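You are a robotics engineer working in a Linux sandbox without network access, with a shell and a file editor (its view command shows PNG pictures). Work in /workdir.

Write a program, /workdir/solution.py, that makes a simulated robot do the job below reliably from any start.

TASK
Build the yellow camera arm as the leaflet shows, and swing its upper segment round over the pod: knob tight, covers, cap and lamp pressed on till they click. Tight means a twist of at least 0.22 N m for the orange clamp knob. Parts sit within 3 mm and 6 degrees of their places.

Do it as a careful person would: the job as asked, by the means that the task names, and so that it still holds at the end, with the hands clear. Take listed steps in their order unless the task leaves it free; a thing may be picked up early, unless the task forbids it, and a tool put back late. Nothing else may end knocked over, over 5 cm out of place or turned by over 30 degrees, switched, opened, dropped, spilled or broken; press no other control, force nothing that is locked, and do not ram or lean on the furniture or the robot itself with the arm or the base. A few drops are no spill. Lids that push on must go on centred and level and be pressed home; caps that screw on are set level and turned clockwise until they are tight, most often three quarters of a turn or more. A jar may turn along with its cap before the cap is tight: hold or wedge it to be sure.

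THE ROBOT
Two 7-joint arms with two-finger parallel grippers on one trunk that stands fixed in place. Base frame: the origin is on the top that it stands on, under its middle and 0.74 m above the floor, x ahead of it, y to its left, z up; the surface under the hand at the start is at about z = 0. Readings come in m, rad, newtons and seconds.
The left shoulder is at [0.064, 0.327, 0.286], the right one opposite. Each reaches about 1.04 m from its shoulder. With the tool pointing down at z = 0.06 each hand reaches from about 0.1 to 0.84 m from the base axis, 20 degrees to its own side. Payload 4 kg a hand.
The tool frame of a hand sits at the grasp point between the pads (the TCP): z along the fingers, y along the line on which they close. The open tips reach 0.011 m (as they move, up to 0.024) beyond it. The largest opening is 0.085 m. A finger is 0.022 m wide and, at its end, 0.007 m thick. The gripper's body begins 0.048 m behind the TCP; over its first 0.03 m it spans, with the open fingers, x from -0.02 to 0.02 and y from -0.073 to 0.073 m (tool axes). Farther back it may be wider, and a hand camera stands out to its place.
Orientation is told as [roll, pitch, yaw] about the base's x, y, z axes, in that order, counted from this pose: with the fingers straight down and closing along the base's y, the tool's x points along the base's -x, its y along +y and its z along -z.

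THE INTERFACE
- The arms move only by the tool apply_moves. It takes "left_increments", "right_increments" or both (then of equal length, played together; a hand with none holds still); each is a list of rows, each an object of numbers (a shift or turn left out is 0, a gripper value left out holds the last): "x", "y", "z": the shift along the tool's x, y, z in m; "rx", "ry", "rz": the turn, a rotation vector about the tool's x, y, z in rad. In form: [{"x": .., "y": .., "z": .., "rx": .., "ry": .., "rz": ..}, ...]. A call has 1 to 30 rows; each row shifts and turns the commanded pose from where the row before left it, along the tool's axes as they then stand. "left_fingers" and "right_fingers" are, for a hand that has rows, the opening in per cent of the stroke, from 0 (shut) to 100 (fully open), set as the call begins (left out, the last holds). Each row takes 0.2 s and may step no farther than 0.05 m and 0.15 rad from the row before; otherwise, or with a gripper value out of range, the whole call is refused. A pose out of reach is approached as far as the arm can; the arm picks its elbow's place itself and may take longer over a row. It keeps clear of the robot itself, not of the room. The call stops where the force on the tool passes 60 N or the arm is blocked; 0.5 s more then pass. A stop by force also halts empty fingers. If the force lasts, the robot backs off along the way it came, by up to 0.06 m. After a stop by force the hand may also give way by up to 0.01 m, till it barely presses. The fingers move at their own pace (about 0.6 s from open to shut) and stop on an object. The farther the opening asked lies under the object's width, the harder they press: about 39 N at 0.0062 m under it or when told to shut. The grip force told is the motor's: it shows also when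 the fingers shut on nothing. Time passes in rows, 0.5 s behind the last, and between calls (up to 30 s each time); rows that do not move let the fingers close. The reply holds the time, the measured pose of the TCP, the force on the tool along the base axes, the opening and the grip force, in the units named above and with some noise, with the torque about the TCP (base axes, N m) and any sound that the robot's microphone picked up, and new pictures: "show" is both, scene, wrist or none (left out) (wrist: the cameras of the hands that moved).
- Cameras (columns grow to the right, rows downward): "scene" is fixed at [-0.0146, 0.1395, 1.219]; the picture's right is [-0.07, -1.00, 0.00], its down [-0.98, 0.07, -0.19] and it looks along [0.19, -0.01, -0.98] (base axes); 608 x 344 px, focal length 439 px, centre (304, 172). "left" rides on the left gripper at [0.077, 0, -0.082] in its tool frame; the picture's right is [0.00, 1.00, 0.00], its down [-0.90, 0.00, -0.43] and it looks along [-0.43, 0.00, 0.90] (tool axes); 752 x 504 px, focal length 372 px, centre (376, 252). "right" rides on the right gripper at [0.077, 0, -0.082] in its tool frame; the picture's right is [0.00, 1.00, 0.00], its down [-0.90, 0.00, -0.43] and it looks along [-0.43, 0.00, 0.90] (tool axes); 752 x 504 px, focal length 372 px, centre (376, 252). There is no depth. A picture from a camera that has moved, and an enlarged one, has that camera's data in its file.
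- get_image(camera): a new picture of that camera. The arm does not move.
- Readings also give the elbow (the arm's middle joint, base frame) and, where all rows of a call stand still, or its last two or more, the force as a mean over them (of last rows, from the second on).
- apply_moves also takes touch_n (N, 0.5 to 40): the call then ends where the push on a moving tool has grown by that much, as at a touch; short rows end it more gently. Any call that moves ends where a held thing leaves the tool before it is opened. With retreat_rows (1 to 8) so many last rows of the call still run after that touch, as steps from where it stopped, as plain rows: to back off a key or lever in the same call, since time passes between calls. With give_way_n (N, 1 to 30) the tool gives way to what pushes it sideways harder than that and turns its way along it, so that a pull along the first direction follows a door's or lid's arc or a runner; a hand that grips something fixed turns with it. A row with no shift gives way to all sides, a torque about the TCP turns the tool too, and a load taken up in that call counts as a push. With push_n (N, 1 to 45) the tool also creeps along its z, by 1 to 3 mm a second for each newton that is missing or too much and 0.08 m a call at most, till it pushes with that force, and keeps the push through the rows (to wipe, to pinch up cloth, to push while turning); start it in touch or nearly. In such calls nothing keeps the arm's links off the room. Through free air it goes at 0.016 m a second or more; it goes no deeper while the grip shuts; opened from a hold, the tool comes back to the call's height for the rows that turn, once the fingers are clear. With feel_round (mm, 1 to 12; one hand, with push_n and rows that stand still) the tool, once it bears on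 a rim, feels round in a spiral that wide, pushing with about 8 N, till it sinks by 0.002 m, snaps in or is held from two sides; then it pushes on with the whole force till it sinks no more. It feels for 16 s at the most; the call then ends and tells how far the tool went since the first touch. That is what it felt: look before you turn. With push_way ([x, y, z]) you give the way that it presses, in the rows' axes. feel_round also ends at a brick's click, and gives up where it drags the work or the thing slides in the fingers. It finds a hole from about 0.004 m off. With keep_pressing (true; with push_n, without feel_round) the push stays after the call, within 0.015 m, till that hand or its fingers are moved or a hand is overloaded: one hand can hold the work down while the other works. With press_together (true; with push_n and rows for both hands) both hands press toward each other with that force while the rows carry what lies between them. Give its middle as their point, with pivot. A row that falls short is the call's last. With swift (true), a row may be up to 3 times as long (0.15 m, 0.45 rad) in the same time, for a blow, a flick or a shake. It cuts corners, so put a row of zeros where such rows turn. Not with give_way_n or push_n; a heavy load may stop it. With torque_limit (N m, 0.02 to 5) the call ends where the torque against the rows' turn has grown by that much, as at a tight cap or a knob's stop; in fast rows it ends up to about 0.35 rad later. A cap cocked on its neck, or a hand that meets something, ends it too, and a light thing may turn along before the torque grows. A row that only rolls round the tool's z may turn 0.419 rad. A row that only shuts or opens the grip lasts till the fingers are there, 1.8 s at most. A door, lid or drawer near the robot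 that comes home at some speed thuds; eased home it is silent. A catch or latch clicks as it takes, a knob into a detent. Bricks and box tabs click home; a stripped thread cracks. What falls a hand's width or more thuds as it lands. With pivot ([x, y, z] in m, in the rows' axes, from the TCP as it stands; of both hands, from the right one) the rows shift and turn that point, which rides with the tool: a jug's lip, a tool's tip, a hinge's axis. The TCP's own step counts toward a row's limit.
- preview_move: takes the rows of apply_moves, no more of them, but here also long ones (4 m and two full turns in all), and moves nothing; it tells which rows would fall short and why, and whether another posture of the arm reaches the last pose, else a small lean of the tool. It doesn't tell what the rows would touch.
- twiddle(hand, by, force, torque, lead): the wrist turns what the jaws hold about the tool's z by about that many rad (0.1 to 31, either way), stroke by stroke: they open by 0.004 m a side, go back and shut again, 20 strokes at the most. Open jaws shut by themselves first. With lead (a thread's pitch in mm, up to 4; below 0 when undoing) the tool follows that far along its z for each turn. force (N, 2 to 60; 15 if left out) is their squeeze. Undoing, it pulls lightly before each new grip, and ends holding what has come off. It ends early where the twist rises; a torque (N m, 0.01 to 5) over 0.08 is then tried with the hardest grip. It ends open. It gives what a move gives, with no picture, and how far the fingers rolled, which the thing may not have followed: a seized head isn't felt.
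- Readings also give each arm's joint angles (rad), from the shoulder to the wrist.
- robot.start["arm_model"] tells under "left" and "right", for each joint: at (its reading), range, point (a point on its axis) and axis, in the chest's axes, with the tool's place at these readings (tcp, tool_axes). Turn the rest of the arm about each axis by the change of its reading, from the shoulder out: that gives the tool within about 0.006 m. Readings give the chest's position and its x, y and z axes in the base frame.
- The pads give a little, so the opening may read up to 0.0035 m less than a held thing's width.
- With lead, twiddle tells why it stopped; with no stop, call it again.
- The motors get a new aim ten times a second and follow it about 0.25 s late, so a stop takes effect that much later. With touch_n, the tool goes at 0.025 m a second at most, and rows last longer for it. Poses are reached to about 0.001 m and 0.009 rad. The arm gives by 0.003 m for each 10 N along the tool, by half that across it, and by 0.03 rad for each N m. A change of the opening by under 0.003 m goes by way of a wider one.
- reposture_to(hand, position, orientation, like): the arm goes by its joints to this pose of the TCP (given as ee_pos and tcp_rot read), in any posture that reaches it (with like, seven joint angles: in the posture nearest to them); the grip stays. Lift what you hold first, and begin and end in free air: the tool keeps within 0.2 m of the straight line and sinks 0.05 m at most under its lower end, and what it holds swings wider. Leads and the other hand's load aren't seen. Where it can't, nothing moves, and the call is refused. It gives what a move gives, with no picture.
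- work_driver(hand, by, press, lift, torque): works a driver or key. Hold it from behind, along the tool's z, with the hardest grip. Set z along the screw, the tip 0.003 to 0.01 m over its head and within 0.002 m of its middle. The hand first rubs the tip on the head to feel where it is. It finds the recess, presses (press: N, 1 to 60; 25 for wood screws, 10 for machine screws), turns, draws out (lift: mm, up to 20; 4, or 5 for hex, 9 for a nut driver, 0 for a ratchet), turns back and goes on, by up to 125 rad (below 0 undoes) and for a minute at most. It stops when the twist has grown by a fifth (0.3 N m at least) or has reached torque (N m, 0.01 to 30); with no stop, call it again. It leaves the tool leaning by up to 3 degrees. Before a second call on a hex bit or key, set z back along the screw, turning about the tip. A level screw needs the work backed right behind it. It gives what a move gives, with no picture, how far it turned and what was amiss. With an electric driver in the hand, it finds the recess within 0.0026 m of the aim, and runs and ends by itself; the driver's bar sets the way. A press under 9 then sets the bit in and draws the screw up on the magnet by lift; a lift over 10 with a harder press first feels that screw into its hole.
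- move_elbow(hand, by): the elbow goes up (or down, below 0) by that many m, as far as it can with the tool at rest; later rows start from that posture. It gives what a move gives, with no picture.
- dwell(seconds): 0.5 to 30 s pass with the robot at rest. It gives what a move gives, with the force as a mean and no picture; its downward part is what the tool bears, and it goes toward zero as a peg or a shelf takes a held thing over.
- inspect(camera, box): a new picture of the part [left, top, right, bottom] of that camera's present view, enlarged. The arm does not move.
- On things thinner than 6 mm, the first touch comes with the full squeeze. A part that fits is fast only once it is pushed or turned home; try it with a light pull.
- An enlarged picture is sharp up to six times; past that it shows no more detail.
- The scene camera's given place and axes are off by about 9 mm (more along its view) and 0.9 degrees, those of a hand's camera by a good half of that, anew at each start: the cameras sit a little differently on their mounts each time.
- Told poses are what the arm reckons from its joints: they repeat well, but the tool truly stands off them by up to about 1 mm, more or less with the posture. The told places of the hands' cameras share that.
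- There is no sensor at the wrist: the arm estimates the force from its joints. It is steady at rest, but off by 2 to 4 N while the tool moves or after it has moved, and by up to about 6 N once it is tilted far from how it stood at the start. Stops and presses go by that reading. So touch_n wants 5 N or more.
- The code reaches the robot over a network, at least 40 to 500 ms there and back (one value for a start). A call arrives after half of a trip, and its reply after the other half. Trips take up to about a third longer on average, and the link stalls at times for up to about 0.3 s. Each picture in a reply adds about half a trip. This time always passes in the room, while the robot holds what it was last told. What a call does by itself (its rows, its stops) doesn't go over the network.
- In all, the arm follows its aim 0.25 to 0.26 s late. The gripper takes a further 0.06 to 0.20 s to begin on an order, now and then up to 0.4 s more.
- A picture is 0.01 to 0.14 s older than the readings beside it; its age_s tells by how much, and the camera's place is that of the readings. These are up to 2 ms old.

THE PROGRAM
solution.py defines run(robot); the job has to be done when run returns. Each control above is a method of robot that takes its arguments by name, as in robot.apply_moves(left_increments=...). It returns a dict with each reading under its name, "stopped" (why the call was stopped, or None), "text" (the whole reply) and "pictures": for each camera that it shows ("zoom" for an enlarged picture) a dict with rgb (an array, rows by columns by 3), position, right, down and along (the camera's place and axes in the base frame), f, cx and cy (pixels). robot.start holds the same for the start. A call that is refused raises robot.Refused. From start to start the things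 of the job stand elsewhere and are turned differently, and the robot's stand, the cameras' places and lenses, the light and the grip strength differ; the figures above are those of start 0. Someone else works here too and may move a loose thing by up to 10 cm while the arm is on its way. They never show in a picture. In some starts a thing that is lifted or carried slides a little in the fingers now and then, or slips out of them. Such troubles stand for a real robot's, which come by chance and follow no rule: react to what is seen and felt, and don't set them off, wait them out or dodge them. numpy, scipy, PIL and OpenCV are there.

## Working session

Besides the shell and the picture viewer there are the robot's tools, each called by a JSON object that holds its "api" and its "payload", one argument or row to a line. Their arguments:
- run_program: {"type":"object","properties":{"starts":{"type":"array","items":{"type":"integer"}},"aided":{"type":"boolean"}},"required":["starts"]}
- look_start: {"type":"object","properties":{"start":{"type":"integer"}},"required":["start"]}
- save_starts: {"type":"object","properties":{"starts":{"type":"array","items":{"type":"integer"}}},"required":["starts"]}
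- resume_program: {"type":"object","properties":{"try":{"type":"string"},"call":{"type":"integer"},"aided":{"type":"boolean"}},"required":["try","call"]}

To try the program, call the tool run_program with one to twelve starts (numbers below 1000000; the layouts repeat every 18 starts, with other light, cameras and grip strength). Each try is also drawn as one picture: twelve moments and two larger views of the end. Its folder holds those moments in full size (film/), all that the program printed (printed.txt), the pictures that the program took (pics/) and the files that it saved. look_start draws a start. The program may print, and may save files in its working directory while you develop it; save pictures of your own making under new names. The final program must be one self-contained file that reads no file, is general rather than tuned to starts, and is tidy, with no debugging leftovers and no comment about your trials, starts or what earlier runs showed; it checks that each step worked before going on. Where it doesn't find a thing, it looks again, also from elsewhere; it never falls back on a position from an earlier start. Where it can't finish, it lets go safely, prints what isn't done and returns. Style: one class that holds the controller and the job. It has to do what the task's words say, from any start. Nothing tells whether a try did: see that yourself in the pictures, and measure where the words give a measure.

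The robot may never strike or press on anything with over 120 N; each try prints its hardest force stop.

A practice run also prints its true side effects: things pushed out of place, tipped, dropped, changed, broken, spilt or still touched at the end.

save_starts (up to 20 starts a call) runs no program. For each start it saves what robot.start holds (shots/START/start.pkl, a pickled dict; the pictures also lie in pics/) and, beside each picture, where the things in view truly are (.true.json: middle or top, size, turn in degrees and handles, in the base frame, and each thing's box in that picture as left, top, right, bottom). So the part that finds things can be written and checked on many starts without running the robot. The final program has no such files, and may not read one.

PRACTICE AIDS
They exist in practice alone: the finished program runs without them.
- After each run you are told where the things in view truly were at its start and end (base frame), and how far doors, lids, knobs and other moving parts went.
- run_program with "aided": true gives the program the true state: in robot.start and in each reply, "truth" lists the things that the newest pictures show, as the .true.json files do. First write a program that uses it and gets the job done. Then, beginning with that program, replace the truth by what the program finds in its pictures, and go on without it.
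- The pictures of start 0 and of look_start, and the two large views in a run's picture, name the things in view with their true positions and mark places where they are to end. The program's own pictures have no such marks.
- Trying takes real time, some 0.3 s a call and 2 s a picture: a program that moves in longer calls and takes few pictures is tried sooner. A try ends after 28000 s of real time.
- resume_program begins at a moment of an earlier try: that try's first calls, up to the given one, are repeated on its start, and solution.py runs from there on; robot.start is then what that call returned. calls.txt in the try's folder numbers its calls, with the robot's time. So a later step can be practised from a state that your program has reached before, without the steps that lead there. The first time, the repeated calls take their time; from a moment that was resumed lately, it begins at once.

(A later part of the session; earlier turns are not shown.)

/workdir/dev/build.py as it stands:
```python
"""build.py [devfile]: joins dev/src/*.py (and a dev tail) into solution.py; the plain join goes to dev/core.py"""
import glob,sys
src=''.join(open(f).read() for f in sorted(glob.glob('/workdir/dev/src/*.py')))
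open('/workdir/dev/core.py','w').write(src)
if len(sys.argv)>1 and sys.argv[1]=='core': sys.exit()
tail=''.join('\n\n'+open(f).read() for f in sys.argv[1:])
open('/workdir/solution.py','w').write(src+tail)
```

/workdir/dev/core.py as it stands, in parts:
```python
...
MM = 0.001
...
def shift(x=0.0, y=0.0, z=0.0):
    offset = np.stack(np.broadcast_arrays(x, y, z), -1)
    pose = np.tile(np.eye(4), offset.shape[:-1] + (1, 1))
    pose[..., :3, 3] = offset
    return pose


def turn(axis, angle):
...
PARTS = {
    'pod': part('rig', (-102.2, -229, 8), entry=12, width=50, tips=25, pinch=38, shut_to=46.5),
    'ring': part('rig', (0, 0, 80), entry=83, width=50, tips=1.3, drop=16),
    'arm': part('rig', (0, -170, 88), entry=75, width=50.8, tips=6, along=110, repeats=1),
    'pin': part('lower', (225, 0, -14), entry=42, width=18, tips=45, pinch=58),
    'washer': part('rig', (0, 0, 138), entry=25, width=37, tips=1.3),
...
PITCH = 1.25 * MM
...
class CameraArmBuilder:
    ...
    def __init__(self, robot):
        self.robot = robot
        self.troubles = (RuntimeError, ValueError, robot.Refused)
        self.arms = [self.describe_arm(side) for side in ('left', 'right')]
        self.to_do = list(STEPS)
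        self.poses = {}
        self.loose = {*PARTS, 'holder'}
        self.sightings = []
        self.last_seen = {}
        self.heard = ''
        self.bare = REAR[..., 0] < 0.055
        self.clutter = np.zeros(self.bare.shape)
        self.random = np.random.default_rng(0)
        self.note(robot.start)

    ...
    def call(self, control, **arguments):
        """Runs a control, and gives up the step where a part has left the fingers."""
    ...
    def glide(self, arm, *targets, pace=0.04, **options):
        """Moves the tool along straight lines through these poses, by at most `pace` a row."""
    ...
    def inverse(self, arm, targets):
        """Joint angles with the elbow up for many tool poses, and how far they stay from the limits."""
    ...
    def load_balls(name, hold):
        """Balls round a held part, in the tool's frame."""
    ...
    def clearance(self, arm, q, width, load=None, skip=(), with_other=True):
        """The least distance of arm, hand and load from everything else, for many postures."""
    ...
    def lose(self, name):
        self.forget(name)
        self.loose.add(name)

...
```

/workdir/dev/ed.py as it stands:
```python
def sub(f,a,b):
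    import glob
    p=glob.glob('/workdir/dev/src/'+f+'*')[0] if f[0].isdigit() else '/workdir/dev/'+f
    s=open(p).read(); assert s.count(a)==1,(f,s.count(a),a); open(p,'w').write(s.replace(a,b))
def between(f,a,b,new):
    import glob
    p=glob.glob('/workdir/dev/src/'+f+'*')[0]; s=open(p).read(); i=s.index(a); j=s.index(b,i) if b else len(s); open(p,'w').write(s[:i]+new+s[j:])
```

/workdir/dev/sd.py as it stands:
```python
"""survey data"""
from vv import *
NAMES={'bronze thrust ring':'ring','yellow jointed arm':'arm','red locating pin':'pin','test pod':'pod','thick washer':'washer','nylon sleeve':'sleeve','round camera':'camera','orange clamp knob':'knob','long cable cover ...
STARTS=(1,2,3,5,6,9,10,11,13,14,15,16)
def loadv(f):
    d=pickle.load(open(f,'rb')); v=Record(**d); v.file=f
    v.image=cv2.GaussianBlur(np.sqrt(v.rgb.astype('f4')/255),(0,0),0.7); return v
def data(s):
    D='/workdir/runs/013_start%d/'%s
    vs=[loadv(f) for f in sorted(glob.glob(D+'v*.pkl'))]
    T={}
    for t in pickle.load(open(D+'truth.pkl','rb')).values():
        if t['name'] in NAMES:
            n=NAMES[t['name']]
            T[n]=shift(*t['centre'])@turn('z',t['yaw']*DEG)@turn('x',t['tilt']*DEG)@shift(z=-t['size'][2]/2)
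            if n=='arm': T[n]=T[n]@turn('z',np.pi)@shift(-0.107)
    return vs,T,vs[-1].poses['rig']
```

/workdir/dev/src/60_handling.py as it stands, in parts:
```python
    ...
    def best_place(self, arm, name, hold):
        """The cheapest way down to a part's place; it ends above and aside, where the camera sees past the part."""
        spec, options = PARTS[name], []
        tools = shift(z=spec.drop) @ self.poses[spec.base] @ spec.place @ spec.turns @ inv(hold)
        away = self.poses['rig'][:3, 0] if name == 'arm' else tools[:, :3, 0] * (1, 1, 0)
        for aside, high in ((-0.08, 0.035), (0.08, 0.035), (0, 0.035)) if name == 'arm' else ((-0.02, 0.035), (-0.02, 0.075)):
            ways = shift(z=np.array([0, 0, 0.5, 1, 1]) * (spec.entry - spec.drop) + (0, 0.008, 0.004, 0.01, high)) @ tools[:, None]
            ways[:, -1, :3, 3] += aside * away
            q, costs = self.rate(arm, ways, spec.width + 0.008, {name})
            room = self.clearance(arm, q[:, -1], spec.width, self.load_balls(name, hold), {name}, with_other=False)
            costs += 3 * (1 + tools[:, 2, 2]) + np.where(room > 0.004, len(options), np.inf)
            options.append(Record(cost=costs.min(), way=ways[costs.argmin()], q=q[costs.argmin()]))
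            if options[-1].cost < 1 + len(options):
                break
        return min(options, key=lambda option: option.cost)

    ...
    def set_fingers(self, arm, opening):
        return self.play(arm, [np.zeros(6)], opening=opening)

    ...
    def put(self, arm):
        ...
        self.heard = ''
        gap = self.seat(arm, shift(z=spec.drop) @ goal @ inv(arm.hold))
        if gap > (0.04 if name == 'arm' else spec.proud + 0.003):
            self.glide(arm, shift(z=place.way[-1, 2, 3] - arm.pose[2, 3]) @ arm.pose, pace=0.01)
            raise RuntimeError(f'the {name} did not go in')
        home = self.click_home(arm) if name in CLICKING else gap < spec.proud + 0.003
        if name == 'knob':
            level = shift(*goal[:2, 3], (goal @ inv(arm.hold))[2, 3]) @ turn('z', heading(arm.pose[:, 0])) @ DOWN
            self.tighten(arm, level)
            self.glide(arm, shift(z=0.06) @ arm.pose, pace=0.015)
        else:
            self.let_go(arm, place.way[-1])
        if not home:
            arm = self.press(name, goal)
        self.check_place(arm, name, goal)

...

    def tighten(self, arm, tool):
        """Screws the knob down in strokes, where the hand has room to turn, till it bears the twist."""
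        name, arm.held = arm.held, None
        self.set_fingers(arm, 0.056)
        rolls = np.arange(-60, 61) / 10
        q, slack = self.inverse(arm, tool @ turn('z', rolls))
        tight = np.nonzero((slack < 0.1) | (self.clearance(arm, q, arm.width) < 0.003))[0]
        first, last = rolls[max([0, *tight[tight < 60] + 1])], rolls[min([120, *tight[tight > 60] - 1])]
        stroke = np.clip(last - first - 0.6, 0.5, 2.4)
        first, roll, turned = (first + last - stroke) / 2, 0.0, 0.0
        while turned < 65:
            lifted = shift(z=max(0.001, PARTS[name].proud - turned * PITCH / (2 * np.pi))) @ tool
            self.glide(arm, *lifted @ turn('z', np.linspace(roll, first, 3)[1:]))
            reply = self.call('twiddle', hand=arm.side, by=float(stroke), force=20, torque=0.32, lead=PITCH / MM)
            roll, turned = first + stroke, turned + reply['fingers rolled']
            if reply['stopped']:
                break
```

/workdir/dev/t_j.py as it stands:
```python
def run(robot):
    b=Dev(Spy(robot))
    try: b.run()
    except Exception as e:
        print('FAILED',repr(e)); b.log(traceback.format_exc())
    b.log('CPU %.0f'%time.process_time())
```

```bash
cd /workdir/dev; cat src/50_finding.py; cat sims.sh; cat sm.sh; cat lg.sh
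```

```text
    # ---- Finding things

    @functools.cache
    def template(self, name, lean):
        """The edges of a resting thing from above, at the level where most of them lie."""
        shape, rest = SHAPES[name], turn('y', lean * DEG)
        rest = shift(*-self.bounds(name, rest).mean(0)[:2], -self.lowest(name, rest)) @ rest
        edges = self.edges_from(np.array([0, 0, 0.3]), [(shape, rest)], 0.0015)
        near = np.exp(-((edges[:, 2] - edges[:, 2:3]) / 0.007) ** 2)
        best = np.argmax(near.sum(1) * (0.02 + edges[:, 2]) ** 0.3)
        reach = norm(edges[:, :2], axis=1).max()
        turned = lean % 180 or shape[0].core.any()
        yaws = np.arange(0, 180 if name in ('short', 'long') else 360, 7.5 if turned else 360) * DEG
        return Record(points=edges[:, :2] @ (1, 1j), values=-near[best] / near[best].sum() * np.exp(2j * heading(edges[:, 3:])),
                      level=edges[best, 2], rest=rest, reach=reach, cell=np.clip(reach / 20, 0.0017, 0.007), yaws=yaws)

    def candidates(self, view, name, lean=0, count=3):
        """The poses in which the edges and the colour of a resting thing suit a view best."""
        template = self.template(name, lean)
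        colour = self.painted(view, self.colour_of(name, template.rest))
        cell, eye = template.cell, view.pose[:3, 3]
        spots = self.on_level(view, np.argwhere(colour[::3, ::3])[:, ::-1] * 3, template.level)
        spots = spots[(norm(spots - eye, axis=1) < 1.7 * eye[2]) & self.in_sight(view, spots), :2]
        if len(spots) < 4:
            return []
        low = spots.min(0) - 2 * template.reach
        size = [next_fast_len(int(span / cell)) for span in spots.max(0) + 2 * template.reach - low]
        points = np.dstack(np.broadcast_arrays(*np.meshgrid(*(a + cell * np.arange(n) for a, n in zip(low, size))), template.level))
        pixels, shown = self.pixels(view, points).astype('f4'), self.in_sight(view, points, 6)
        sharp = cv2.GaussianBlur(view.image, (0, 0), max(0.3, 0.4 * cell * view.f / (eye[2] - template.level)))
        flat, colour, mat = (cv2.remap(image, pixels, None, cv2.INTER_LINEAR) for image in (sharp, colour, self.painted(view, 'mat')))
        span = int(2 * template.reach / cell)
        weight = np.minimum(cv2.blur(colour * shown, (span, span)) / 0.04, 1) * (1 + cv2.blur(mat, (2 * span, 2 * span)))
        field = fft2(self.edge_field(flat, 0.8) * shown)
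        scores = []
        for yaw in template.yaws:
            spots, mask = template.points * np.exp(1j * yaw) / cell, np.zeros(size[::-1], 'c8')
            np.add.at(mask, (np.round(spots.imag).astype(int) % size[1], np.round(spots.real).astype(int) % size[0]),
                      template.values * np.exp(2j * yaw))
            scores.append(ifft2(field * fft2(mask).conj()).real * weight)
        scores, found = np.array(scores), []
        while len(found) < count and scores.max() > 0.25:
            k, v, u = np.unravel_index(scores.argmax(), scores.shape)
            found.append(shift(*points[v, u, :2]) @ turn('z', template.yaws[k]) @ template.rest)
            scores[np.cos(template.yaws - template.yaws[k]) > -0.5, max(v - span // 3, 0):v + span // 3, max(u - span // 3, 0):u + span // 3] = 0
        return found

    def outline(self, view, name, pose):
        """The pixels that a thing covers, and the share of its edges that is in sight."""
        eye = carry(inv(pose), view.pose[:3, 3])[0]
        points = carry(pose, np.vstack([self.contours(s, eye, 0.004)[:, :3] for s in SHAPES[name] if not s.hollow]))
        mask = np.zeros(view.rgb.shape[:2], np.uint8)
        cv2.fillConvexPoly(mask, cv2.convexHull(np.round(self.pixels(view, points)).astype(np.int32)), 1)
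        return mask, self.in_sight(view, points).mean()

    def frame_of(self, name, pose):
        """A level frame in the middle of a thing, with x along its length."""
        return shift(*self.bounds(name, pose).mean(0)) @ turn('z', heading(pose[:, 2 * self.lies(pose)]))

    @staticmethod
    def lies(pose):
        return int(abs(pose[2, 2]) < 0.7)

    @staticmethod
    def colour_of(name, pose):
        """The pod is as white as the washer but for its lid."""
        return 'washer' if name == 'pod' and pose[2, 2] < 0.7 else name

    def over_plate(self, point, margin=0.0):
        return np.all(abs(carry(inv(self.poses['rig']), point) - PLATE.at)[..., :2] < PLATE.core + margin, -1)

    def sighting(self, view, name, pose):
        """Fits a thing that rests near this pose, and scores it by its edges, its colour and the mat round it."""
        middle = self.bounds(name, pose).mean(0)
        raised = self.over_plate(middle)[0]
        pose = shift(*(view.pose[:3, 3] - middle) * raised * PLATE.high / view.pose[2, 3]) @ pose
        spread, turned = 0.002 + 0.002 * (name == 'arm'), self.lies(pose) or SHAPES[name][0].core.any()
        found = self.fit([(view, [(SHAPES[name], pose)])], self.frame_of(name, pose),
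                         (spread, spread, 0.002 * self.lies(pose), 0, 0, 0.04 * turned))
        pose = found.move @ pose
        mask, shown = self.outline(view, name, pose)
        around = cv2.dilate(mask, np.ones((9, 9), np.uint8)) - mask
        colour = self.colour_of(name, pose)
        colour = min(1, cv2.mean(self.painted(view, colour), mask)[0] / COLOURS[colour].share)
        mat = max(cv2.mean(self.painted(view, 'mat'), around)[0], 0.5 * raised)
        return Record(name=name, pose=pose, middle=self.bounds(name, pose).mean(0),
                      score=found.support * colour * shown * (0.5 + 0.5 * mat))

    def best_sightings(self):
        """For each loose thing its best sighting, where no better one of another thing has that spot."""
        best = {}
        for each in sorted(self.sightings, key=lambda sighting: -sighting.score):
            if each.name not in best and all(norm((each.middle - other.middle)[:2]) > 0.025 for other in best.values()):
                best[each.name] = each
        return best

    def forget(self, name):
        """Drops what was seen of a thing, and of anything on its spot."""
        middle = self.bounds(name, self.poses.pop(name)).mean(0)
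        self.sightings = [each for each in self.sightings if each.name != name and norm((each.middle - middle)[:2]) > 0.025]
        self.last_seen[name] = middle
        self.loose.discard(name)

    def lose(self, name):
        self.forget(name)
        self.loose.add(name)

    def notice(self, view):
        """Notes the loose things that a view shows."""
        seen = [self.sighting(view, name, pose) for name in sorted(self.loose)
                for lean in LEANS.get(name, (0,)) + TUMBLES.get(name, ()) * (name in self.last_seen)
                for pose in self.candidates(view, name, lean)]
        seen = [each for each in seen if each.score > (0.3 if each.name in self.last_seen else 0.38)]
        self.sightings += seen
        self.poses = {name: pose for name, pose in self.poses.items() if name not in self.loose}
        self.poses.update({name: each.pose for name, each in self.best_sightings().items()})
        self.chart(view, [each for each in seen if each.name in self.poses and norm(each.pose[:3, 3] - self.poses[each.name][:3, 3]) < 0.015])

    def chart(self, view, known):
        """Maps the bare mat behind the plate; from the first unknown thing backwards all counts as taken."""
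        bare = self.painted(view, 'mat')
        for each in known:
            bare = np.maximum(bare, cv2.dilate(self.outline(view, each.name, each.pose)[0], np.ones((9, 9), np.uint8)))
        cells = carry(self.poses['rig'], REAR)
        shown = cv2.remap(bare, self.pixels(view, cells).astype('f4'), None, cv2.INTER_LINEAR)
        self.bare |= (shown > 0.5) & self.in_sight(view, cells)
        taken = cv2.morphologyEx((~self.bare).astype(np.uint8), cv2.MORPH_OPEN, np.ones((3, 3), np.uint8))
        self.clutter = CELL * (cv2.distanceTransform(1 - np.maximum.accumulate(taken), cv2.DIST_L2, 5) - 0.5)

    def view_at(self, point, distance, points=None):
        """Takes whichever empty hand suits best over a point and returns what it sees, if any gets there."""
        yaws, leans = np.meshgrid(np.arange(0, 360, 30) * DEG + self.random.uniform(0, 0.5), np.array([0, -14, -28, 15]) * DEG)
        cameras = shift(*point) @ turn('z', yaws.ravel()) @ DOWN @ turn('x', leans.ravel() + 0.1) @ shift(z=-distance)
        sight = np.array([(*carry(LENS, np.array([0, 0, z]))[0], 0.03) for z in np.arange(0.12, distance - 0.12, 0.05)])
        options = []
        for arm in self.arms:
            q, slack = self.inverse(arm, cameras @ turn('x', -0.1) @ inv(LENS))
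            usable = (slack > 0.1) & (self.clearance(arm, q, FULLY_OPEN, with_other=False) > 0.03) & (arm.held is None)
            blocked = np.clip(0.04 - self.clearance(arm, q, arm.width, sight.reshape(-1, 4)), 0, 0.05)
            costs = 0.4 * norm(q - arm.q, axis=1) + 3 * abs(leans.ravel() + 0.1) + 60 * blocked
            options += [(cost, arm, posture) for cost, posture in zip(costs[usable], q[usable])]
        if not options:
            return None
        _, arm, q = min(options, key=lambda option: option[0])
        self.travel(arm, q)
        if arm.width < FULLY_OPEN - 0.005:
            self.set_fingers(arm, FULLY_OPEN)
        return self.look(arm, points)

    def spot_rig(self, view):
        """Looks for the rig in one view and notes it if it shows clearly."""
        for pose in self.candidates(view, 'rig'):
            found = self.fit([(view, [(SHAPES['rig'], pose)])], pose @ shift(-0.05, -0.1), (0.004, 0.004, 0, 0, 0, 0.03))
            if found.support > 0.65 and found.count > 300:
                self.poses['rig'] = found.move @ pose
                return True
        return False

    def find_rig(self):
        """Calibrates the cameras and finds the rig, turning the hands about where they are if need be."""
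        for arm in self.arms:
            arm.first_view = self.view_of(arm, self.robot.start['pictures'][arm.side])
            self.calibrate(arm, arm.first_view)
        if any(self.spot_rig(arm.first_view) for arm in self.arms):
            return
        for roll in (0, 1.5, -1.5):
            for arm in self.arms:
                self.go(arm, self.tucked(arm.q[0], roll))
                view = self.look(arm)
                self.calibrate(arm, view)
                if self.spot_rig(view):
                    return
        raise RuntimeError('the base plate is not in sight')

    def look_over(self, spot):
        """Looks down on a spot of the bench from well above, and notes what is there."""
        view = self.view_at(spot, 0.42)
        if view is not None:
            self.notice(view)

    def search(self, name):
        """Looks about till a loose thing shows clearly, beginning round the spot where it was last."""
        spots, near = carry(self.poses['rig'], SURVEY), self.last_seen.get(name)
        if near is not None:
            spots = np.array([near * (1, 1, 0), *spots[np.argsort(norm(spots - near, axis=1))]])
        for count, spot in enumerate([*spots, *spots + self.random.uniform(-0.12, 0.12, spots.shape) * (1, 1, 0)]):
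            best = self.best_sightings().get(name)
            if best and best.score > (0.55 if count < 2 else 0.45 if count < 6 else 0.3):
                return
            self.look_over(spot)

    def survey(self):
        """Finds the rig, then the parts and whatever else stands on the bench."""
        self.find_rig()
        for arm in self.arms:
            self.notice(arm.first_view)
        for spot in carry(self.poses['rig'], SURVEY):
            self.look_over(spot)
        for name in PARTS:
            self.search(name)
        return True
#!/bin/bash
cd /workdir/dev; python3 build.py core; rm -f /tmp/fail_* /tmp/end_*
(timeout ${TO:-270} python3 sim.py $1 > /tmp/s0.txt 2>&1 & timeout ${TO:-270} python3 sim.py $2 > /tmp/s1.txt 2>&1; wait); cat /tmp/s0.txt /tmp/s1.txt | sed -e 's/[0-9]* [0-9]* ok; //g' | cut -c1-250; echo; grep -oh ' ok' /tmp/s0.txt /tmp/s1.txt | wc -l
#!/bin/bash
# sm.sh run : odd events only
for d in /workdir/runs/$1*; do echo "== $(basename $d)"; python3 - $d <<'PY'
import sys,re
out=[]; L=open(sys.argv[1]+'/log.txt').read().split('\n'); step=''
for l in L:
    w=l.split()
    if len(w)<2: continue
    if w[1]=='=====': step=w[2]
    m=re.search(r'fit (\w+) .* sup ([\d.]+) n (\d+)',l)
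    if m and float(m[2])<0.5: out.append('%s low:%s %s'%(w[0],m[1],m[2]))
    if w[1]=='SEAT' and abs(float(w[3]))>2.5 and w[2]!='knob': out.append('%s seat:%s %s'%(w[0],w[2],w[3]))
    if 'feel_roun' in l: out.append('%s feel:%s'%(w[0],step))
    if w[1] in('REFUSED','PRINT'): out.append(w[0]+' '+' '.join(w[2:9]).replace('; trying again',''))
    if w[1]=='TIGHT': out.append('tight %.1f/%.1f'%(float(w[3]),float(w[4])))
    if 'push_n' in l and 'snap' in l: out.append('%s@%s'%(step,re.search(r'push_n=(\d+)',l)[1]))
    if 'thud' in l or 'crack' in l: out.append(w[0]+' THUD')
    if 'STOP' in l and 'touch_n' not in l and 'twidd' not in l and 'feel_r' not in l: out.append(w[0]+' stop')
print(' | '.join(out)[:900])
PY
done
#!/bin/bash
# lg.sh run [from] [to] : compact log
f=$(ls -d /workdir/runs/$1 /workdir/runs/$1* 2>/dev/null|head -1)/log.txt
awk -v a="${2:-0}" -v b="${3:-99999}" '$1+0>=a && $1+0<=b' $f | grep -v ' dwell ' | sed -e 's/increment=/n/; s/q3 [-0-9.]*//; s/, /,/g; s/  */ /g; s/stopped in row/row/; s/ (left hand)//; s/ (right hand)//; s/the force on the tool changed by as much as was asked.*/touch/; s/push_way=[^ ]*//' | cut -c1-${W:-210}
```

```bash
cd /workdir; grep twidd runs/018_start12/log.txt | sed -n '1,2p;$p' | cut -c1-700; ls runs | tail -30 | tr '\n' ' '; cat dev/ed.py; cat dev/sim.py | head -120
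```

```text
 398.3  #184 twidd r by=2.4 force=20.0 torque=0.32 lead=1.25 p [450.1, 170.5, 185.7] w58.4 g0 F [2.2, 0.7, -0.7] ('q', [1.03, 0.89, 0.33, 0.87, -0.26, 1.41, -1.09])  fingers rolled: 2.409 | strokes: 2
 411.8  #186 twidd r by=2.4 force=20.0 torque=0.32 lead=1.25 p [450.3, 170.5, 185.1] w58.4 g0 F [2.2, -1.0, -0.3] ('q', [0.98, 0.89, 0.2, 0.87, -0.15, 1.4, -1.13])  fingers rolled: 2.409 | strokes: 2
 616.2  #216 twidd r by=2.4 force=20.0 torque=0.32 lead=1.25 p [449.7, 170.8, 179.7] w58.0 g0 F [0.6, 0.0, -0.8] ('q', [0.78, 0.92, -0.34, 0.87, 0.28, 1.39, 0.87]) STOP fingers rolled: 0.035 | strokes: 2 | stopped: the twist at the wrist rose to the torque asked for
013_start13 013_start14 013_start15 013_start16 013_start2 013_start3 013_start5 013_start6 013_start9 014_start0 015_start0 015_start1 015_start15 015_start9 016_start1 017_start1 018_start12 018_start15 018_start2 018_start3 018_start4 018_start5 018_start7 018_start9 019_start1 019_start14 020_start1 020_start11 021_start11 022_start1 def sub(f,a,b):
    import glob
    p=glob.glob('/workdir/dev/src/'+f+'*')[0] if f[0].isdigit() else '/workdir/dev/'+f
    s=open(p).read(); assert s.count(a)==1,(f,s.count(a),a); open(p,'w').write(s.replace(a,b))
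def between(f,a,b,new):
    import glob
    p=glob.glob('/workdir/dev/src/'+f+'*')[0]; s=open(p).read(); i=s.index(a); j=s.index(b,i) if b else len(s); open(p,'w').write(s[:i]+new+s[j:])
"""kinematic stand-in: tests planning over whole jobs with moved and dropped parts"""
from sd import *
import traceback, builtins, warnings; warnings.simplefilter('ignore')
TUM=int(os.environ.get('TUM',0))
class Rob:
    class Refused(Exception): pass
    def __init__(s,i):
        s.start=Fake(i).start; s.b=None; s.r=dict(s.start); s.turned=0; s.worst=[]; s.t=0
    def reply(s,**k):
        return {**s.r,'stopped':None,**k}
    def setq(s,arm,q):
        T=s.b.forward(arm,q)[0]
        s.r[arm.side+'_joint angles']=q.tolist(); s.r[arm.side+'_ee_pos']=T[:3,3].tolist()
        s.r[arm.side+'_tcp_rot']=Rotation.from_matrix(T[:3,:3]*(-1,1,-1)).as_euler('xyz').tolist()
    def apply_moves(s,**k):
        side='left' if 'left_increments' in k else 'right'; arm=s.b.arms[side=='right']; q=arm.q; T=s.b.forward(arm,q)[0]; qs=[]
        for r in k[side+'_increments']:
            st=np.array([r[c] for c in('x','y','z','rx','ry','rz')])
            if norm(st[:3])>0.05 or norm(st[3:])>0.15: raise s.Refused('row')
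            T=T@motion(st); q=s.b.approach(arm,q,T,3); qs.append(q); s.t+=0.2
        s.t+=0.7
        sl=s.b.slack(arm,np.array(qs)).min()
        if sl<-0.1: s.worst.append(('slack',round(sl,2),s.b.to_do[0]))
        s.setq(arm,q)
        if side+'_fingers' in k:
            w=k[side+'_fingers']*0.00085; n=s.b.to_do[0]; g=0
            if n in PARTS and w<PARTS[n].width-0.002 and s.b.grabbing: w,g=PARTS[n].width,20
            s.r[side+'_width']=w; s.r[side+'_gripper_force']=g
        return s.reply(heard='snap')
    def reposture_to(s,hand,position,orientation,like):
        s.setq(s.b.arms[hand=='right'],np.array(like)); s.t+=5; return s.reply()
    def dwell(s,**k): return s.reply()
    def twiddle(s,hand,by,**k):
        arm=s.b.arms[hand=='right']; s.apply_moves(**{hand+'_increments':[dict(x=0,y=0,z=0,rx=0,ry=0,rz=by/20)]*20}); s.turned+=by
        return s.reply(**{'fingers rolled':by,'stopped':'rose' if s.turned>38 else None})
class Sim(CameraArmBuilder):
    grabbing=False
    def log(s,*a): pass
    def look(s,arm,points=None): return Record(pose=arm.pose@arm.lens)
    def refit(s,view,name,pose,spread,frame=None,within=1):
        return Record(move=np.eye(4),step=np.zeros(6),support=1,pose=pose,count=100)
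    def notice(s,view):
        for n in s.loose:
            if n in s.true and n not in s.poses:
                s.poses[n]=s.true[n]; s.sightings.append(Record(name=n,pose=s.true[n],middle=s.bounds(n,s.true[n]).mean(0),score=0.9))
    def scatter(s,name,around,radius):
        for _ in range(200):
            rest=s.template(name,s.rng.choice(LEANS.get(name,(0,))+TUMBLES.get(name,())*TUM)).rest
            p=shift(*(around[:2]+s.rng.uniform(-radius,radius,2)))@turn('z',s.rng.uniform(0,6.3))@rest
            balls=s.load_balls(name,p); up=s.over_plate(balls[:,:3],0.0)
            if up.all(): p=shift(z=0.008)@p; balls=s.load_balls(name,p)
            P=dict(s.poses); P.pop(name,None); s.poses,P=P,s.poses
            ok=(s.thing_distance(s.arms[0],balls[:,:3]+(0,0,0.03*up.all()),(),False)-balls[:,3]).min()>0.012 and (s.room_distance(balls[:,:3]*(1,1,0)+(0,0,0.05))).min()>0.04 and carry(inv(s.poses['rig']),balls[:,:3])[:,0].min()>-0.42
            s.poses=P
            if ok: return p
        return s.true[name]
    def fetch(s,name):
        if name in s.poses and name not in s.last_seen and s.rng.random()<s.pm:
            s.true[name]=s.scatter(name,s.poses[name][:3,3],0.07); s.lose(name)
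        s.grabbing=True
        try: return super().fetch(name)
        finally: s.grabbing=False
    def let_go(s,arm,then):
        P=arm.pose@arm.hold
        if arm.held in TIPPING and 0.1<P[2,2]<0.6: P=shift(*P[:2,3])@turn('z',heading(P[:,1])-np.pi/2)
        if P[2,3]<0.07 and not s.over_plate(P[:3,3])[0]: P=shift(z=-s.lowest(arm.held,P))@P
        s.true[arm.held]=P; super().let_go(arm,then)
    def travel(s,arm,goal):
        st=pickle.dumps({k:v for k,v in vars(s).items() if k not in('robot','troubles')})
        try: return super().travel(arm,goal)
        except RuntimeError:
            s.nf+=1; pickle.dump((st,arm.side,goal,()),open('/tmp/fail_%s_%d.pkl'%(s.tag,s.nf),'wb')); raise
def job(i,seed,pm):
    r=Rob(i); b=Sim(r); r.b=b; b.poses,b.clutter=pickle.load(open('/tmp/state%d.pkl'%i,'rb')); b.true=dict(b.poses); b.rng=np.random.default_rng(seed); b.pm=pm; b.tag='%d_%d'%(i,seed); b.nf=0
    b.sightings=[Record(name=n,pose=p,middle=b.bounds(n,p).mean(0),score=0.9) for n,p in b.poses.items() if n!='rig']
    b.troubles=(RuntimeError,r.Refused); msgs=[]; core.print=lambda m:msgs.append(b.to_do[0]+': '+m[9:]); t=time.time()
    try: b.build(); res='FAILED'+' '*15+b.to_do[0] if b.to_do else 'ok'; b.stand_back()
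    except Exception as e:
        res='FAILED '+repr(e)
        if not isinstance(e,RuntimeError): traceback.print_exc(limit=-2)
    from collections import Counter
    if res!='ok': pickle.dump((pickle.dumps({k:v for k,v in vars(b).items() if k not in('robot','troubles')}),'left',None,()),open('/tmp/end_%s.pkl'%b.tag,'wb'))
    print(i,seed,res[:6]+res[21:50],*(('%.0fs'%r.t,dict(Counter(msgs)),[(float(w[1]),w[2]) for w in sorted(r.worst)[:1]]) if msgs or r.worst or res!='ok' else ()),end='\n' if msgs or r.worst or res!='ok' else '; ',flush=True)
if __name__=='__main__':
    for seed in map(int,sys.argv[1:]):
        for i in (1,2,3,5,6,9,10,11,13,14,15,16): job(i,seed,0.7*(seed>0))
```

```bash
cd /workdir/dev; python3 - <<'E'
from ed import *
sub('60',"""            room = self.clearance(arm, q[:, -1], spec.width, self.load_balls(name, hold), {name}, with_other=False)
            costs += 3 * (1 + tools[:, 2, 2]) + np.where(room > 0.004, len(options), np.inf)
""","""            shut = self.clearance(arm, q[:, 0], spec.width, None, {name}, with_other=False)
            room = self.clearance(arm, q[:, -1], spec.width, self.load_balls(name, hold), {name}, with_other=False)
            costs += 3 * (1 + tools[:, 2, 2]) + np.where((shut > -0.0015) & (room > 0.004), len(options), np.inf)
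""")
sub('60',"""            self.tighten(arm, level)
            self.glide(arm, shift(z=0.06) @ arm.pose, pace=0.015)
""","""            self.tighten(arm, level)
""")
between('60',"    def tighten(",None,'''    def tighten(self, arm, tool):
        """Screws the knob down in strokes, where the hand has room to turn, till it bears the twist.

        Where it binds long before the end of its thread, it is gripped level anew and tried again.
        """
        name, arm.held = arm.held, None
        self.poses[name] = arm.pose @ arm.hold
        self.set_fingers(arm, 0.056)
        rolls = np.arange(-60, 61) / 10
        q, slack = self.inverse(arm, tool @ turn('z', rolls))
        barred = np.nonzero((slack < 0.1) | (self.clearance(arm, q, arm.width, skip={name}) < 0.003))[0]
        first, last = rolls[max([0, *barred[barred < 60] + 1])], rolls[min([120, *barred[barred > 60] - 1])]
        stroke = np.clip(last - first - 0.6, 0.5, 2.4)
        first, roll, turned, stops = (first + last - stroke) / 2, 0.0, 0.0, 0
        while turned < 90 and stops < (1 if turned > 25 else 4):
            lifted = shift(z=max(0.001, PARTS[name].proud - turned * PITCH / (2 * np.pi))) @ tool
            self.glide(arm, *lifted @ turn('z', np.linspace(roll, first, 3)[1:]))
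            reply = self.call('twiddle', hand=arm.side, by=float(stroke), force=20, torque=0.32, lead=PITCH / MM)
            roll, turned = first + stroke, turned + reply['fingers rolled']
            stops = stops + 1 if reply['stopped'] else 0
        self.glide(arm, shift(z=0.06) @ arm.pose, pace=0.015)
        if 'torque' not in str(reply['stopped']):
            self.lose(name)
            raise RuntimeError('the knob did not get tight')
''')
sub('sim.py',"'stopped':'rose' if","'stopped':'rose torque' if")
E
cat src/60_handling.py | tail -30 | head -5; TO=500 ./sims.sh "0 1" "2 4"
```

```text
        self.lose(name)
        if near and near.support > 0.5:
            self.poses[name] = near.pose
            self.sightings.append(Record(name=name, pose=near.pose, middle=self.bounds(name, near.pose).mean(0), score=1))
        raise RuntimeError(f'the {name} does not show in its place')
5 2 ok 1302s {'arm: there is no spot to set the arm down.': 2} []

48
```

```bash
cd /workdir/dev; python3 - <<'E'
from ed import *
sub('60',"""        while turned < 90 and stops < (1 if turned > 25 else 4):
""","""        for _ in range(int(90 / stroke)):
""")
sub('60',"""turned + reply['fingers rolled']
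            stops = stops + 1 if reply['stopped'] else 0
""","""turned + reply.get('fingers rolled', 0)
            stops = stops + 1 if reply['stopped'] else 0
            if stops >= (1 if turned > 25 else 4):
                break
""")
sub('30',"(RuntimeError, ValueError, robot.Refused)","(RuntimeError, ValueError, LookupError, cv2.error, robot.Refused)")
E
cat src/40_edges.py; grep -n "stopped" ../runs/018_start12/calls.txt | tail -3; head -5 ../runs/018_start12/calls.txt | cut -c1-200
```

```text
    # ---- Pictures

    @staticmethod
    def view_of(arm, picture):
        image = cv2.GaussianBlur(np.sqrt(picture['rgb'].astype('f4') / 255), (0, 0), 0.7)
        return Record(pose=arm.pose @ arm.lens, f=picture['f'], centre=np.array([picture['cx'], picture['cy']]) - 0.5,
                      rgb=picture['rgb'], image=image, tool=arm.pose,
                      gripper=GRIPPER_BOXES + (0, arm.width / 2, fingertip(arm.width)))

    def look(self, arm, points=None):
        """A picture from the resting hand: whole, or enlarged to the part that holds these points."""
        self.call('dwell', seconds=0.5)
        if points is None:
            return self.view_of(arm, self.robot.get_image(camera=arm.side)['pictures'][arm.side])
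        whole = Record(pose=arm.pose @ arm.lens, f=arm.first_view.f, centre=arm.first_view.centre)
        size = np.array(arm.first_view.rgb.shape[1::-1])
        pixels = np.clip(self.pixels(whole, points), 0, size)
        half = size * min(0.5, np.max((np.ptp(pixels, axis=0) / 2 + 25) / size))
        middle = np.clip((pixels.min(0) + pixels.max(0)) / 2, half, size - half)
        box = np.round([*(middle - half), *(middle + half)]).astype(int).tolist()
        return self.view_of(arm, self.robot.inspect(camera=arm.side, box=box)['pictures']['zoom'])

    @staticmethod
    def painted(view, name):
        """Which pixels have the colour of a thing."""
        tints = cv2.cvtColor(view.image * WHITE_BALANCE, cv2.COLOR_RGB2HSV)
        tints[..., 0] -= 360 * (tints[..., 0] > 300)
        return cv2.inRange(tints, *COLOURS[name].ranges).astype('f4') / 255

    @staticmethod
    def pixels(view, points):
        local = (points - view.pose[:3, 3]) @ view.pose[:3, :3]
        return view.centre + view.f * local[..., :2] / np.maximum(local[..., 2:], 0.01)

    @staticmethod
    def on_level(view, pixels, height):
        """Where the rays through these pixels meet a level plane."""
        rays = (pixels - view.centre) / view.f @ view.pose[:3, :2].T + view.pose[:3, 2]
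        return view.pose[:3, 3] + rays * (height - view.pose[2, 3]) / np.minimum(rays[..., 2:], -0.01)

    def in_sight(self, view, points, border=3):
        """Whether points are in the picture and not behind the gripper."""
        pixels = self.pixels(view, points)
        framed = np.all((pixels > border) & (pixels < np.array(view.rgb.shape[1::-1]) - border), -1)
        eye = carry(inv(view.tool), view.pose[:3, 3])[0] * (1, 0, 1)
        rays = carry(inv(view.tool), points) - eye
        rays[..., 1] = abs(rays[..., 1]) + 1e-9
        for corners in view.gripper:
            one, other = (corners[0] - eye) / rays, (corners[1] - eye) / rays
            enters, leaves = np.minimum(one, other).max(-1), np.maximum(one, other).min(-1)
            framed &= (enters > leaves) | (enters > 0.99) | (leaves < 0)
        return framed

    # ---- Fitting shapes to the edges in pictures

    @staticmethod
    def inside(shape, points):
        filled = np.zeros(points.shape[:-1], bool)
        for s in shape:
            near = np.nonzero((points[..., 2] > s.low) & (points[..., 2] < s.high))
            local = points[near] - s.at
            nearest = np.clip(local[:, :2] + abs(local[:, 1:2]) * (s.taper, 0), -s.core, s.core)
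            radial = np.maximum(norm(local[:, :2] - nearest, axis=1) - s.taper * nearest[:, 0], 0)
            hit = s.section[((local[:, 2] - s.low) / GRAIN + 0.5).astype(int),
                            np.minimum(radial / GRAIN + (0 if s.hollow else 1.5), s.section.shape[1] - 1).astype(int)]
            filled[near] = filled[near] & ~hit if s.hollow else filled[near] | hit
        return filled

    @staticmethod
    def contours(s, eye, spacing):
        """Points and directions along the sharp edges and the outline of one solid, seen from `eye`."""
        def shares(length):
            count = int(round(length / spacing))
            return (np.arange(count) + 0.5) / max(count, 1)

        sides = np.diff(s.profile, axis=0, append=s.profile[:1])
        normals = sides[:, ::-1] * (1, -1) / norm(sides, axis=1, keepdims=True)
        corners = np.array([(1, 1), (-1, 1), (-1, -1), (1, -1)]) * s.core
        bounds = np.arange(5) * np.pi / 2 + np.array([0, 1, 0, -1, 0]) * np.arcsin(s.taper)
        eye = eye - s.at
        found = []
        for (radius, height), side, normal, before in zip(s.profile, sides, normals, np.roll(normals, 1, 0)):
            if radius == 0:
                continue
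            angles, centres = [], []
            for corner, following, first, last in zip(corners, np.roll(corners, -1, 0), bounds, bounds[1:]):
                arc, straight = shares(radius * np.pi / 2), shares(norm(following - corner))
                angles += [first + arc * (last - first), last + 0 * straight]
                centres += [corner + 0 * arc[:, None], corner + straight[:, None] * (following - corner)]
                away, here = eye[:2] - corner, radius + s.taper * corner[0]
                if abs(normal[0]) < 0.2:
                    continue
                cosine = (here - normal[1] * (eye[2] - height) / normal[0]) / (norm(away) + 1e-9)
                for angle in heading(away) + np.array([1, -1]) * np.arccos(cosine) if abs(cosine) < 1 else ():
                    if first <= angle % (2 * np.pi) < last:
                        out, along = np.array([np.cos(angle), np.sin(angle)]), shares(norm(side))[:, None]
                        way = np.array([*side[0] * out, side[1]])
                        found.append(np.hstack([(*(corner + here * out), height) + along * way,
                                                0 * along + way / norm(way)]))
            angles, centres = np.concatenate(angles), np.concatenate(centres)
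            out = np.stack([np.cos(angles), np.sin(angles)], 1)
            rim = centres + (radius + s.taper * centres[:, :1]) * out
            sight = np.stack([np.sum((eye[:2] - rim) * out, 1), eye[2] - height + 0 * angles], 1)
            edge = ((sight @ normal) * (sight @ before) < 0) | (normal @ before < 0.8)
            found.append(np.column_stack([rim, height + 0 * angles, -out[:, 1], out[:, 0], 0 * angles])[edge])
        return np.vstack(found) + (*s.at, 0, 0, 0)

    def edges_from(self, eye, bodies, spacing, hiders=(), wanted=None):
        """Points and directions, in the base frame, along those edges of the bodies that show from `eye`."""
        edges = []
        for shape, pose in bodies:
            local = np.vstack([self.contours(s, carry(inv(pose), eye)[0], spacing) for s in shape])
            edges.append(np.hstack([carry(pose, local[:, :3]), local[:, 3:] @ pose[:3, :3].T]))
        edges = np.vstack(edges)
        edges = edges[wanted(edges[:, :3])] if wanted else edges
        edges = edges[::len(edges) // 1200 + 1]
        toward = (eye - edges[:, :3]) / norm(eye - edges[:, :3], axis=1, keepdims=True)
        rays = edges[:, None, :3] + RAY_STEPS[:, None] * toward[:, None]
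        hidden = abs(np.sum(toward * edges[:, 3:], 1)) > 0.97
        for shape, pose in [*bodies, *hiders]:
            hidden |= self.inside(shape, carry(inv(pose), rays)).any(1)
        return edges[~hidden]

    def visible_edges(self, view, bodies, hiders, near):
        """The edges that a view shows within a distance of a point, which `near` pairs."""
        eye = view.pose[:3, 3]
        spacing = np.clip(5 * norm(eye - near[0]) / view.f, 0.001, 0.004)
        return self.edges_from(eye, bodies, spacing, hiders,
                               lambda points: (norm(points - near[0], axis=1) < near[1]) & self.in_sight(view, points))

    @staticmethod
    def edge_field(image, blur):
        """A complex number for each pixel: up to 1 on a clear edge, with twice the angle of its normal."""
        across, down = (cv2.Sobel(image, cv2.CV_32F, *order, scale=1 / 8) for order in ((1, 0), (0, 1)))
        parts = np.sum(across ** 2 - down ** 2, 2), 2 * np.sum(across * down, 2)
        energy = np.sum(across ** 2 + down ** 2, 2) + 0.03 ** 2
        even, odd = (cv2.GaussianBlur(part / energy, (0, 0), blur) for part in parts)
        return even + np.complex64(1j) * odd

    def picture_edges(self, view, edges, frame):
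        """Pixels and normals of edges, and how the pixels move with the six motions of a frame."""
        points = edges[:, :3]
        pixels = self.pixels(view, points)
        along = self.pixels(view, points + 1e-4 * edges[:, 3:]) - pixels
        normals = along[:, ::-1] * (1, -1) / norm(along, axis=1, keepdims=True)
        moved = self.pixels(view, carry(frame @ motion(1e-5 * np.eye(6)) @ inv(frame), points))
        return pixels, normals, np.moveaxis(moved - pixels, 0, -1) / 1e-5

    @staticmethod
    def nearest_edges(view, pixels, normals, reach):
        """For each pixel the way along its normal to the likeliest edge, and that edge's strength up to 1."""
        offsets = np.arange(-int(4 * reach) - 3, int(4 * reach) + 4) / 2
        spots = pixels[:, None] + offsets[:, None] * normals[:, None]
        colours = sum(cv2.remap(view.image, (spots + side * normals[:, None, ::-1] * (1, -1)).astype('f4'), None,
                                cv2.INTER_LINEAR, borderMode=cv2.BORDER_REPLICATE) for side in (-1.3, 0, 1.3)) / 3
        slope = norm(colours[:, 2:] - colours[:, :-2], axis=2)
        left, peak, right, offsets = slope[:, :-2], slope[:, 1:-1], slope[:, 2:], offsets[2:-2]
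        strength = peak ** 2 / (peak ** 2 + 0.025 ** 2) * ((peak >= left) & (peak > right))
        best = np.arange(len(pixels)), (strength * np.exp(-0.5 * (offsets / reach) ** 2)).argmax(1)
        between = (right - left)[best] / np.maximum((2 * peak - left - right)[best], 1e-9) / 4
        return offsets[best[1]] + np.clip(between, -0.25, 0.25), strength[best]

    def search_edges(self, view, edges, frame, spread):
        """The motion of a frame, within twice its spread, that lays the most edge points on edges."""
        pixels, normals, moves = self.picture_edges(view, edges[::len(edges) // 250 + 1], frame)
        rates = np.sqrt(np.mean(np.sum(moves ** 2, 1), 0))
        ranges, best, expected = 2 * spread * rates, np.zeros(6), np.exp(-2j * heading(normals)).astype('c8')
        while True:
            stride = 1.5
            while np.prod(2 * (ranges // stride) + 1) > 4000:
                stride *= 1.1
            grid = [np.linspace(-r, r, 2 * int(r // stride) + 1) * (r >= stride) for r in ranges]
            steps = best + np.stack(np.meshgrid(*grid), -1).reshape(-1, 6) / rates
            spots = [pixels[:, i].astype('f4') + steps.astype('f4') @ moves[:, i].T.astype('f4') for i in (0, 1)]
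            size = view.rgb.shape[1::-1]
            low = [int(np.clip(s.min() - 3, 0, n - 8)) for s, n in zip(spots, size)]
            high = [int(np.clip(s.max() + 4, a + 8, n)) for s, n, a in zip(spots, size, low)]
            field = self.edge_field(view.image[low[1]:high[1], low[0]:high[0]], stride / 2.5)
            u, v = (np.clip(s - a + 0.5, 0, b - a - 1).astype(int) for s, a, b in zip(spots, low, high))
            scores = np.maximum((field[v, u] * expected).real, 0).mean(1)
            best = steps[np.argmax(scores * (1 - 0.012 * np.sum((steps / np.maximum(spread, 1e-9)) ** 2, 1)))]
            if stride < 2 or np.all(ranges <= 2.2 * stride):
                return best
            ranges = np.minimum(ranges, 2.2 * stride)

    def fit(self, sights, frame, spread, hiders=(), within=1.0, search=True):
        """Moves bodies together till their edges lie on those in the pictures.

        `sights` pairs views with their bodies, and `spread` is the doubt about each of the six motions of
        `frame`. Only edges `within` that distance of the frame count. The result has the move in the base
        frame, the share of edge points that found an edge, their number, and the doubt that is left.
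        """
        spread, step = np.array(spread, float), np.zeros(6)
        result = Record(move=np.eye(4), step=step, support=0.0, count=0, doubt=spread)
        for stage in ['search'] * search + ['settle']:
            start = frame @ motion(step) @ inv(frame)
            near = (start @ frame)[:3, 3], within
            seen = [(view, self.visible_edges(view, [(shape, start @ pose) for shape, pose in bodies], hiders, near))
                    for view, bodies in sights]
            seen = [(view, edges) for view, edges in seen if len(edges) > 8]
            if not seen:
                return result
            if stage == 'search':
                step = self.search_edges(*seen[0], frame, spread)
        for reach in np.geomspace(2, 0.7, 7):
            move = frame @ motion(step) @ inv(frame) @ inv(start)
            rows, gaps, strengths = [], [], []
            for view, edges in seen:
                moved = np.hstack([carry(move, edges[:, :3]), edges[:, 3:] @ move[:3, :3].T])
                pixels, normals, moves = self.picture_edges(view, moved, frame)
                gap, strength = self.nearest_edges(view, pixels, normals, reach)
                rows.append(np.einsum('ni,nij->nj', normals, moves) * spread)
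                gaps.append(gap)
                strengths.append(strength)
            rows, gaps, strengths = np.vstack(rows), np.concatenate(gaps), np.concatenate(strengths)
            weights = 0.3 * strengths * np.exp(-0.5 * (gaps / reach) ** 2)
            doubt = inv(rows.T * weights @ rows + np.eye(6))
            step = step + spread * (doubt @ (rows.T @ (weights * gaps) - step / np.maximum(spread, 1e-9)))
        return Record(move=frame @ motion(step) @ inv(frame), step=step, count=len(gaps),
                      support=np.mean(strengths * (abs(gaps) < 1.2)), doubt=spread * np.sqrt(np.diag(doubt)))

    def calibrate(self, arm, view):
        """Finds where a hand's camera truly sits from the look of its open fingers, and corrects the view."""
        own = Record(**{**vars(view), 'pose': LENS, 'tool': np.eye(4), 'gripper': ()})
        fingers = turn('z', [0, np.pi]) @ shift(0, arm.width / 2, fingertip(arm.width)) @ turn('x', -np.pi / 2)
        frame, move = shift(z=0.005) @ turn('y', -41 * DEG), np.eye(4)
        for spread in ((7, 7, 8, 0, 0, 0), (0.7, 0.7, 2, 0, 6, 8), (0.5, 0.5, 1, 6, 6, 6)):
            found = self.fit([(own, [(FINGER, move @ pose) for pose in fingers])], move @ frame, np.array(spread) * MM)
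            move = found.move @ move
        if found.support > arm.lens_support:
            arm.lens, arm.lens_support = inv(move) @ LENS, found.support
        view.pose = view.tool @ arm.lens
1 11.0 s reposture_to
2 15.3 s reposture_to
3 18.8 s apply_moves
4 20.2 s dwell
5 20.6 s get_image
```

```bash
cd /workdir/dev; python3 build.py common.py t_j.py; python3 -c "import ast;ast.parse(open('/workdir/solution.py').read())"; rm -rf /tmp/src_023; cp -r src /tmp/src_023; df -h /workdir | tail -1
```

```text
/dev/vda        252G  3.1G   79G   4% /
```

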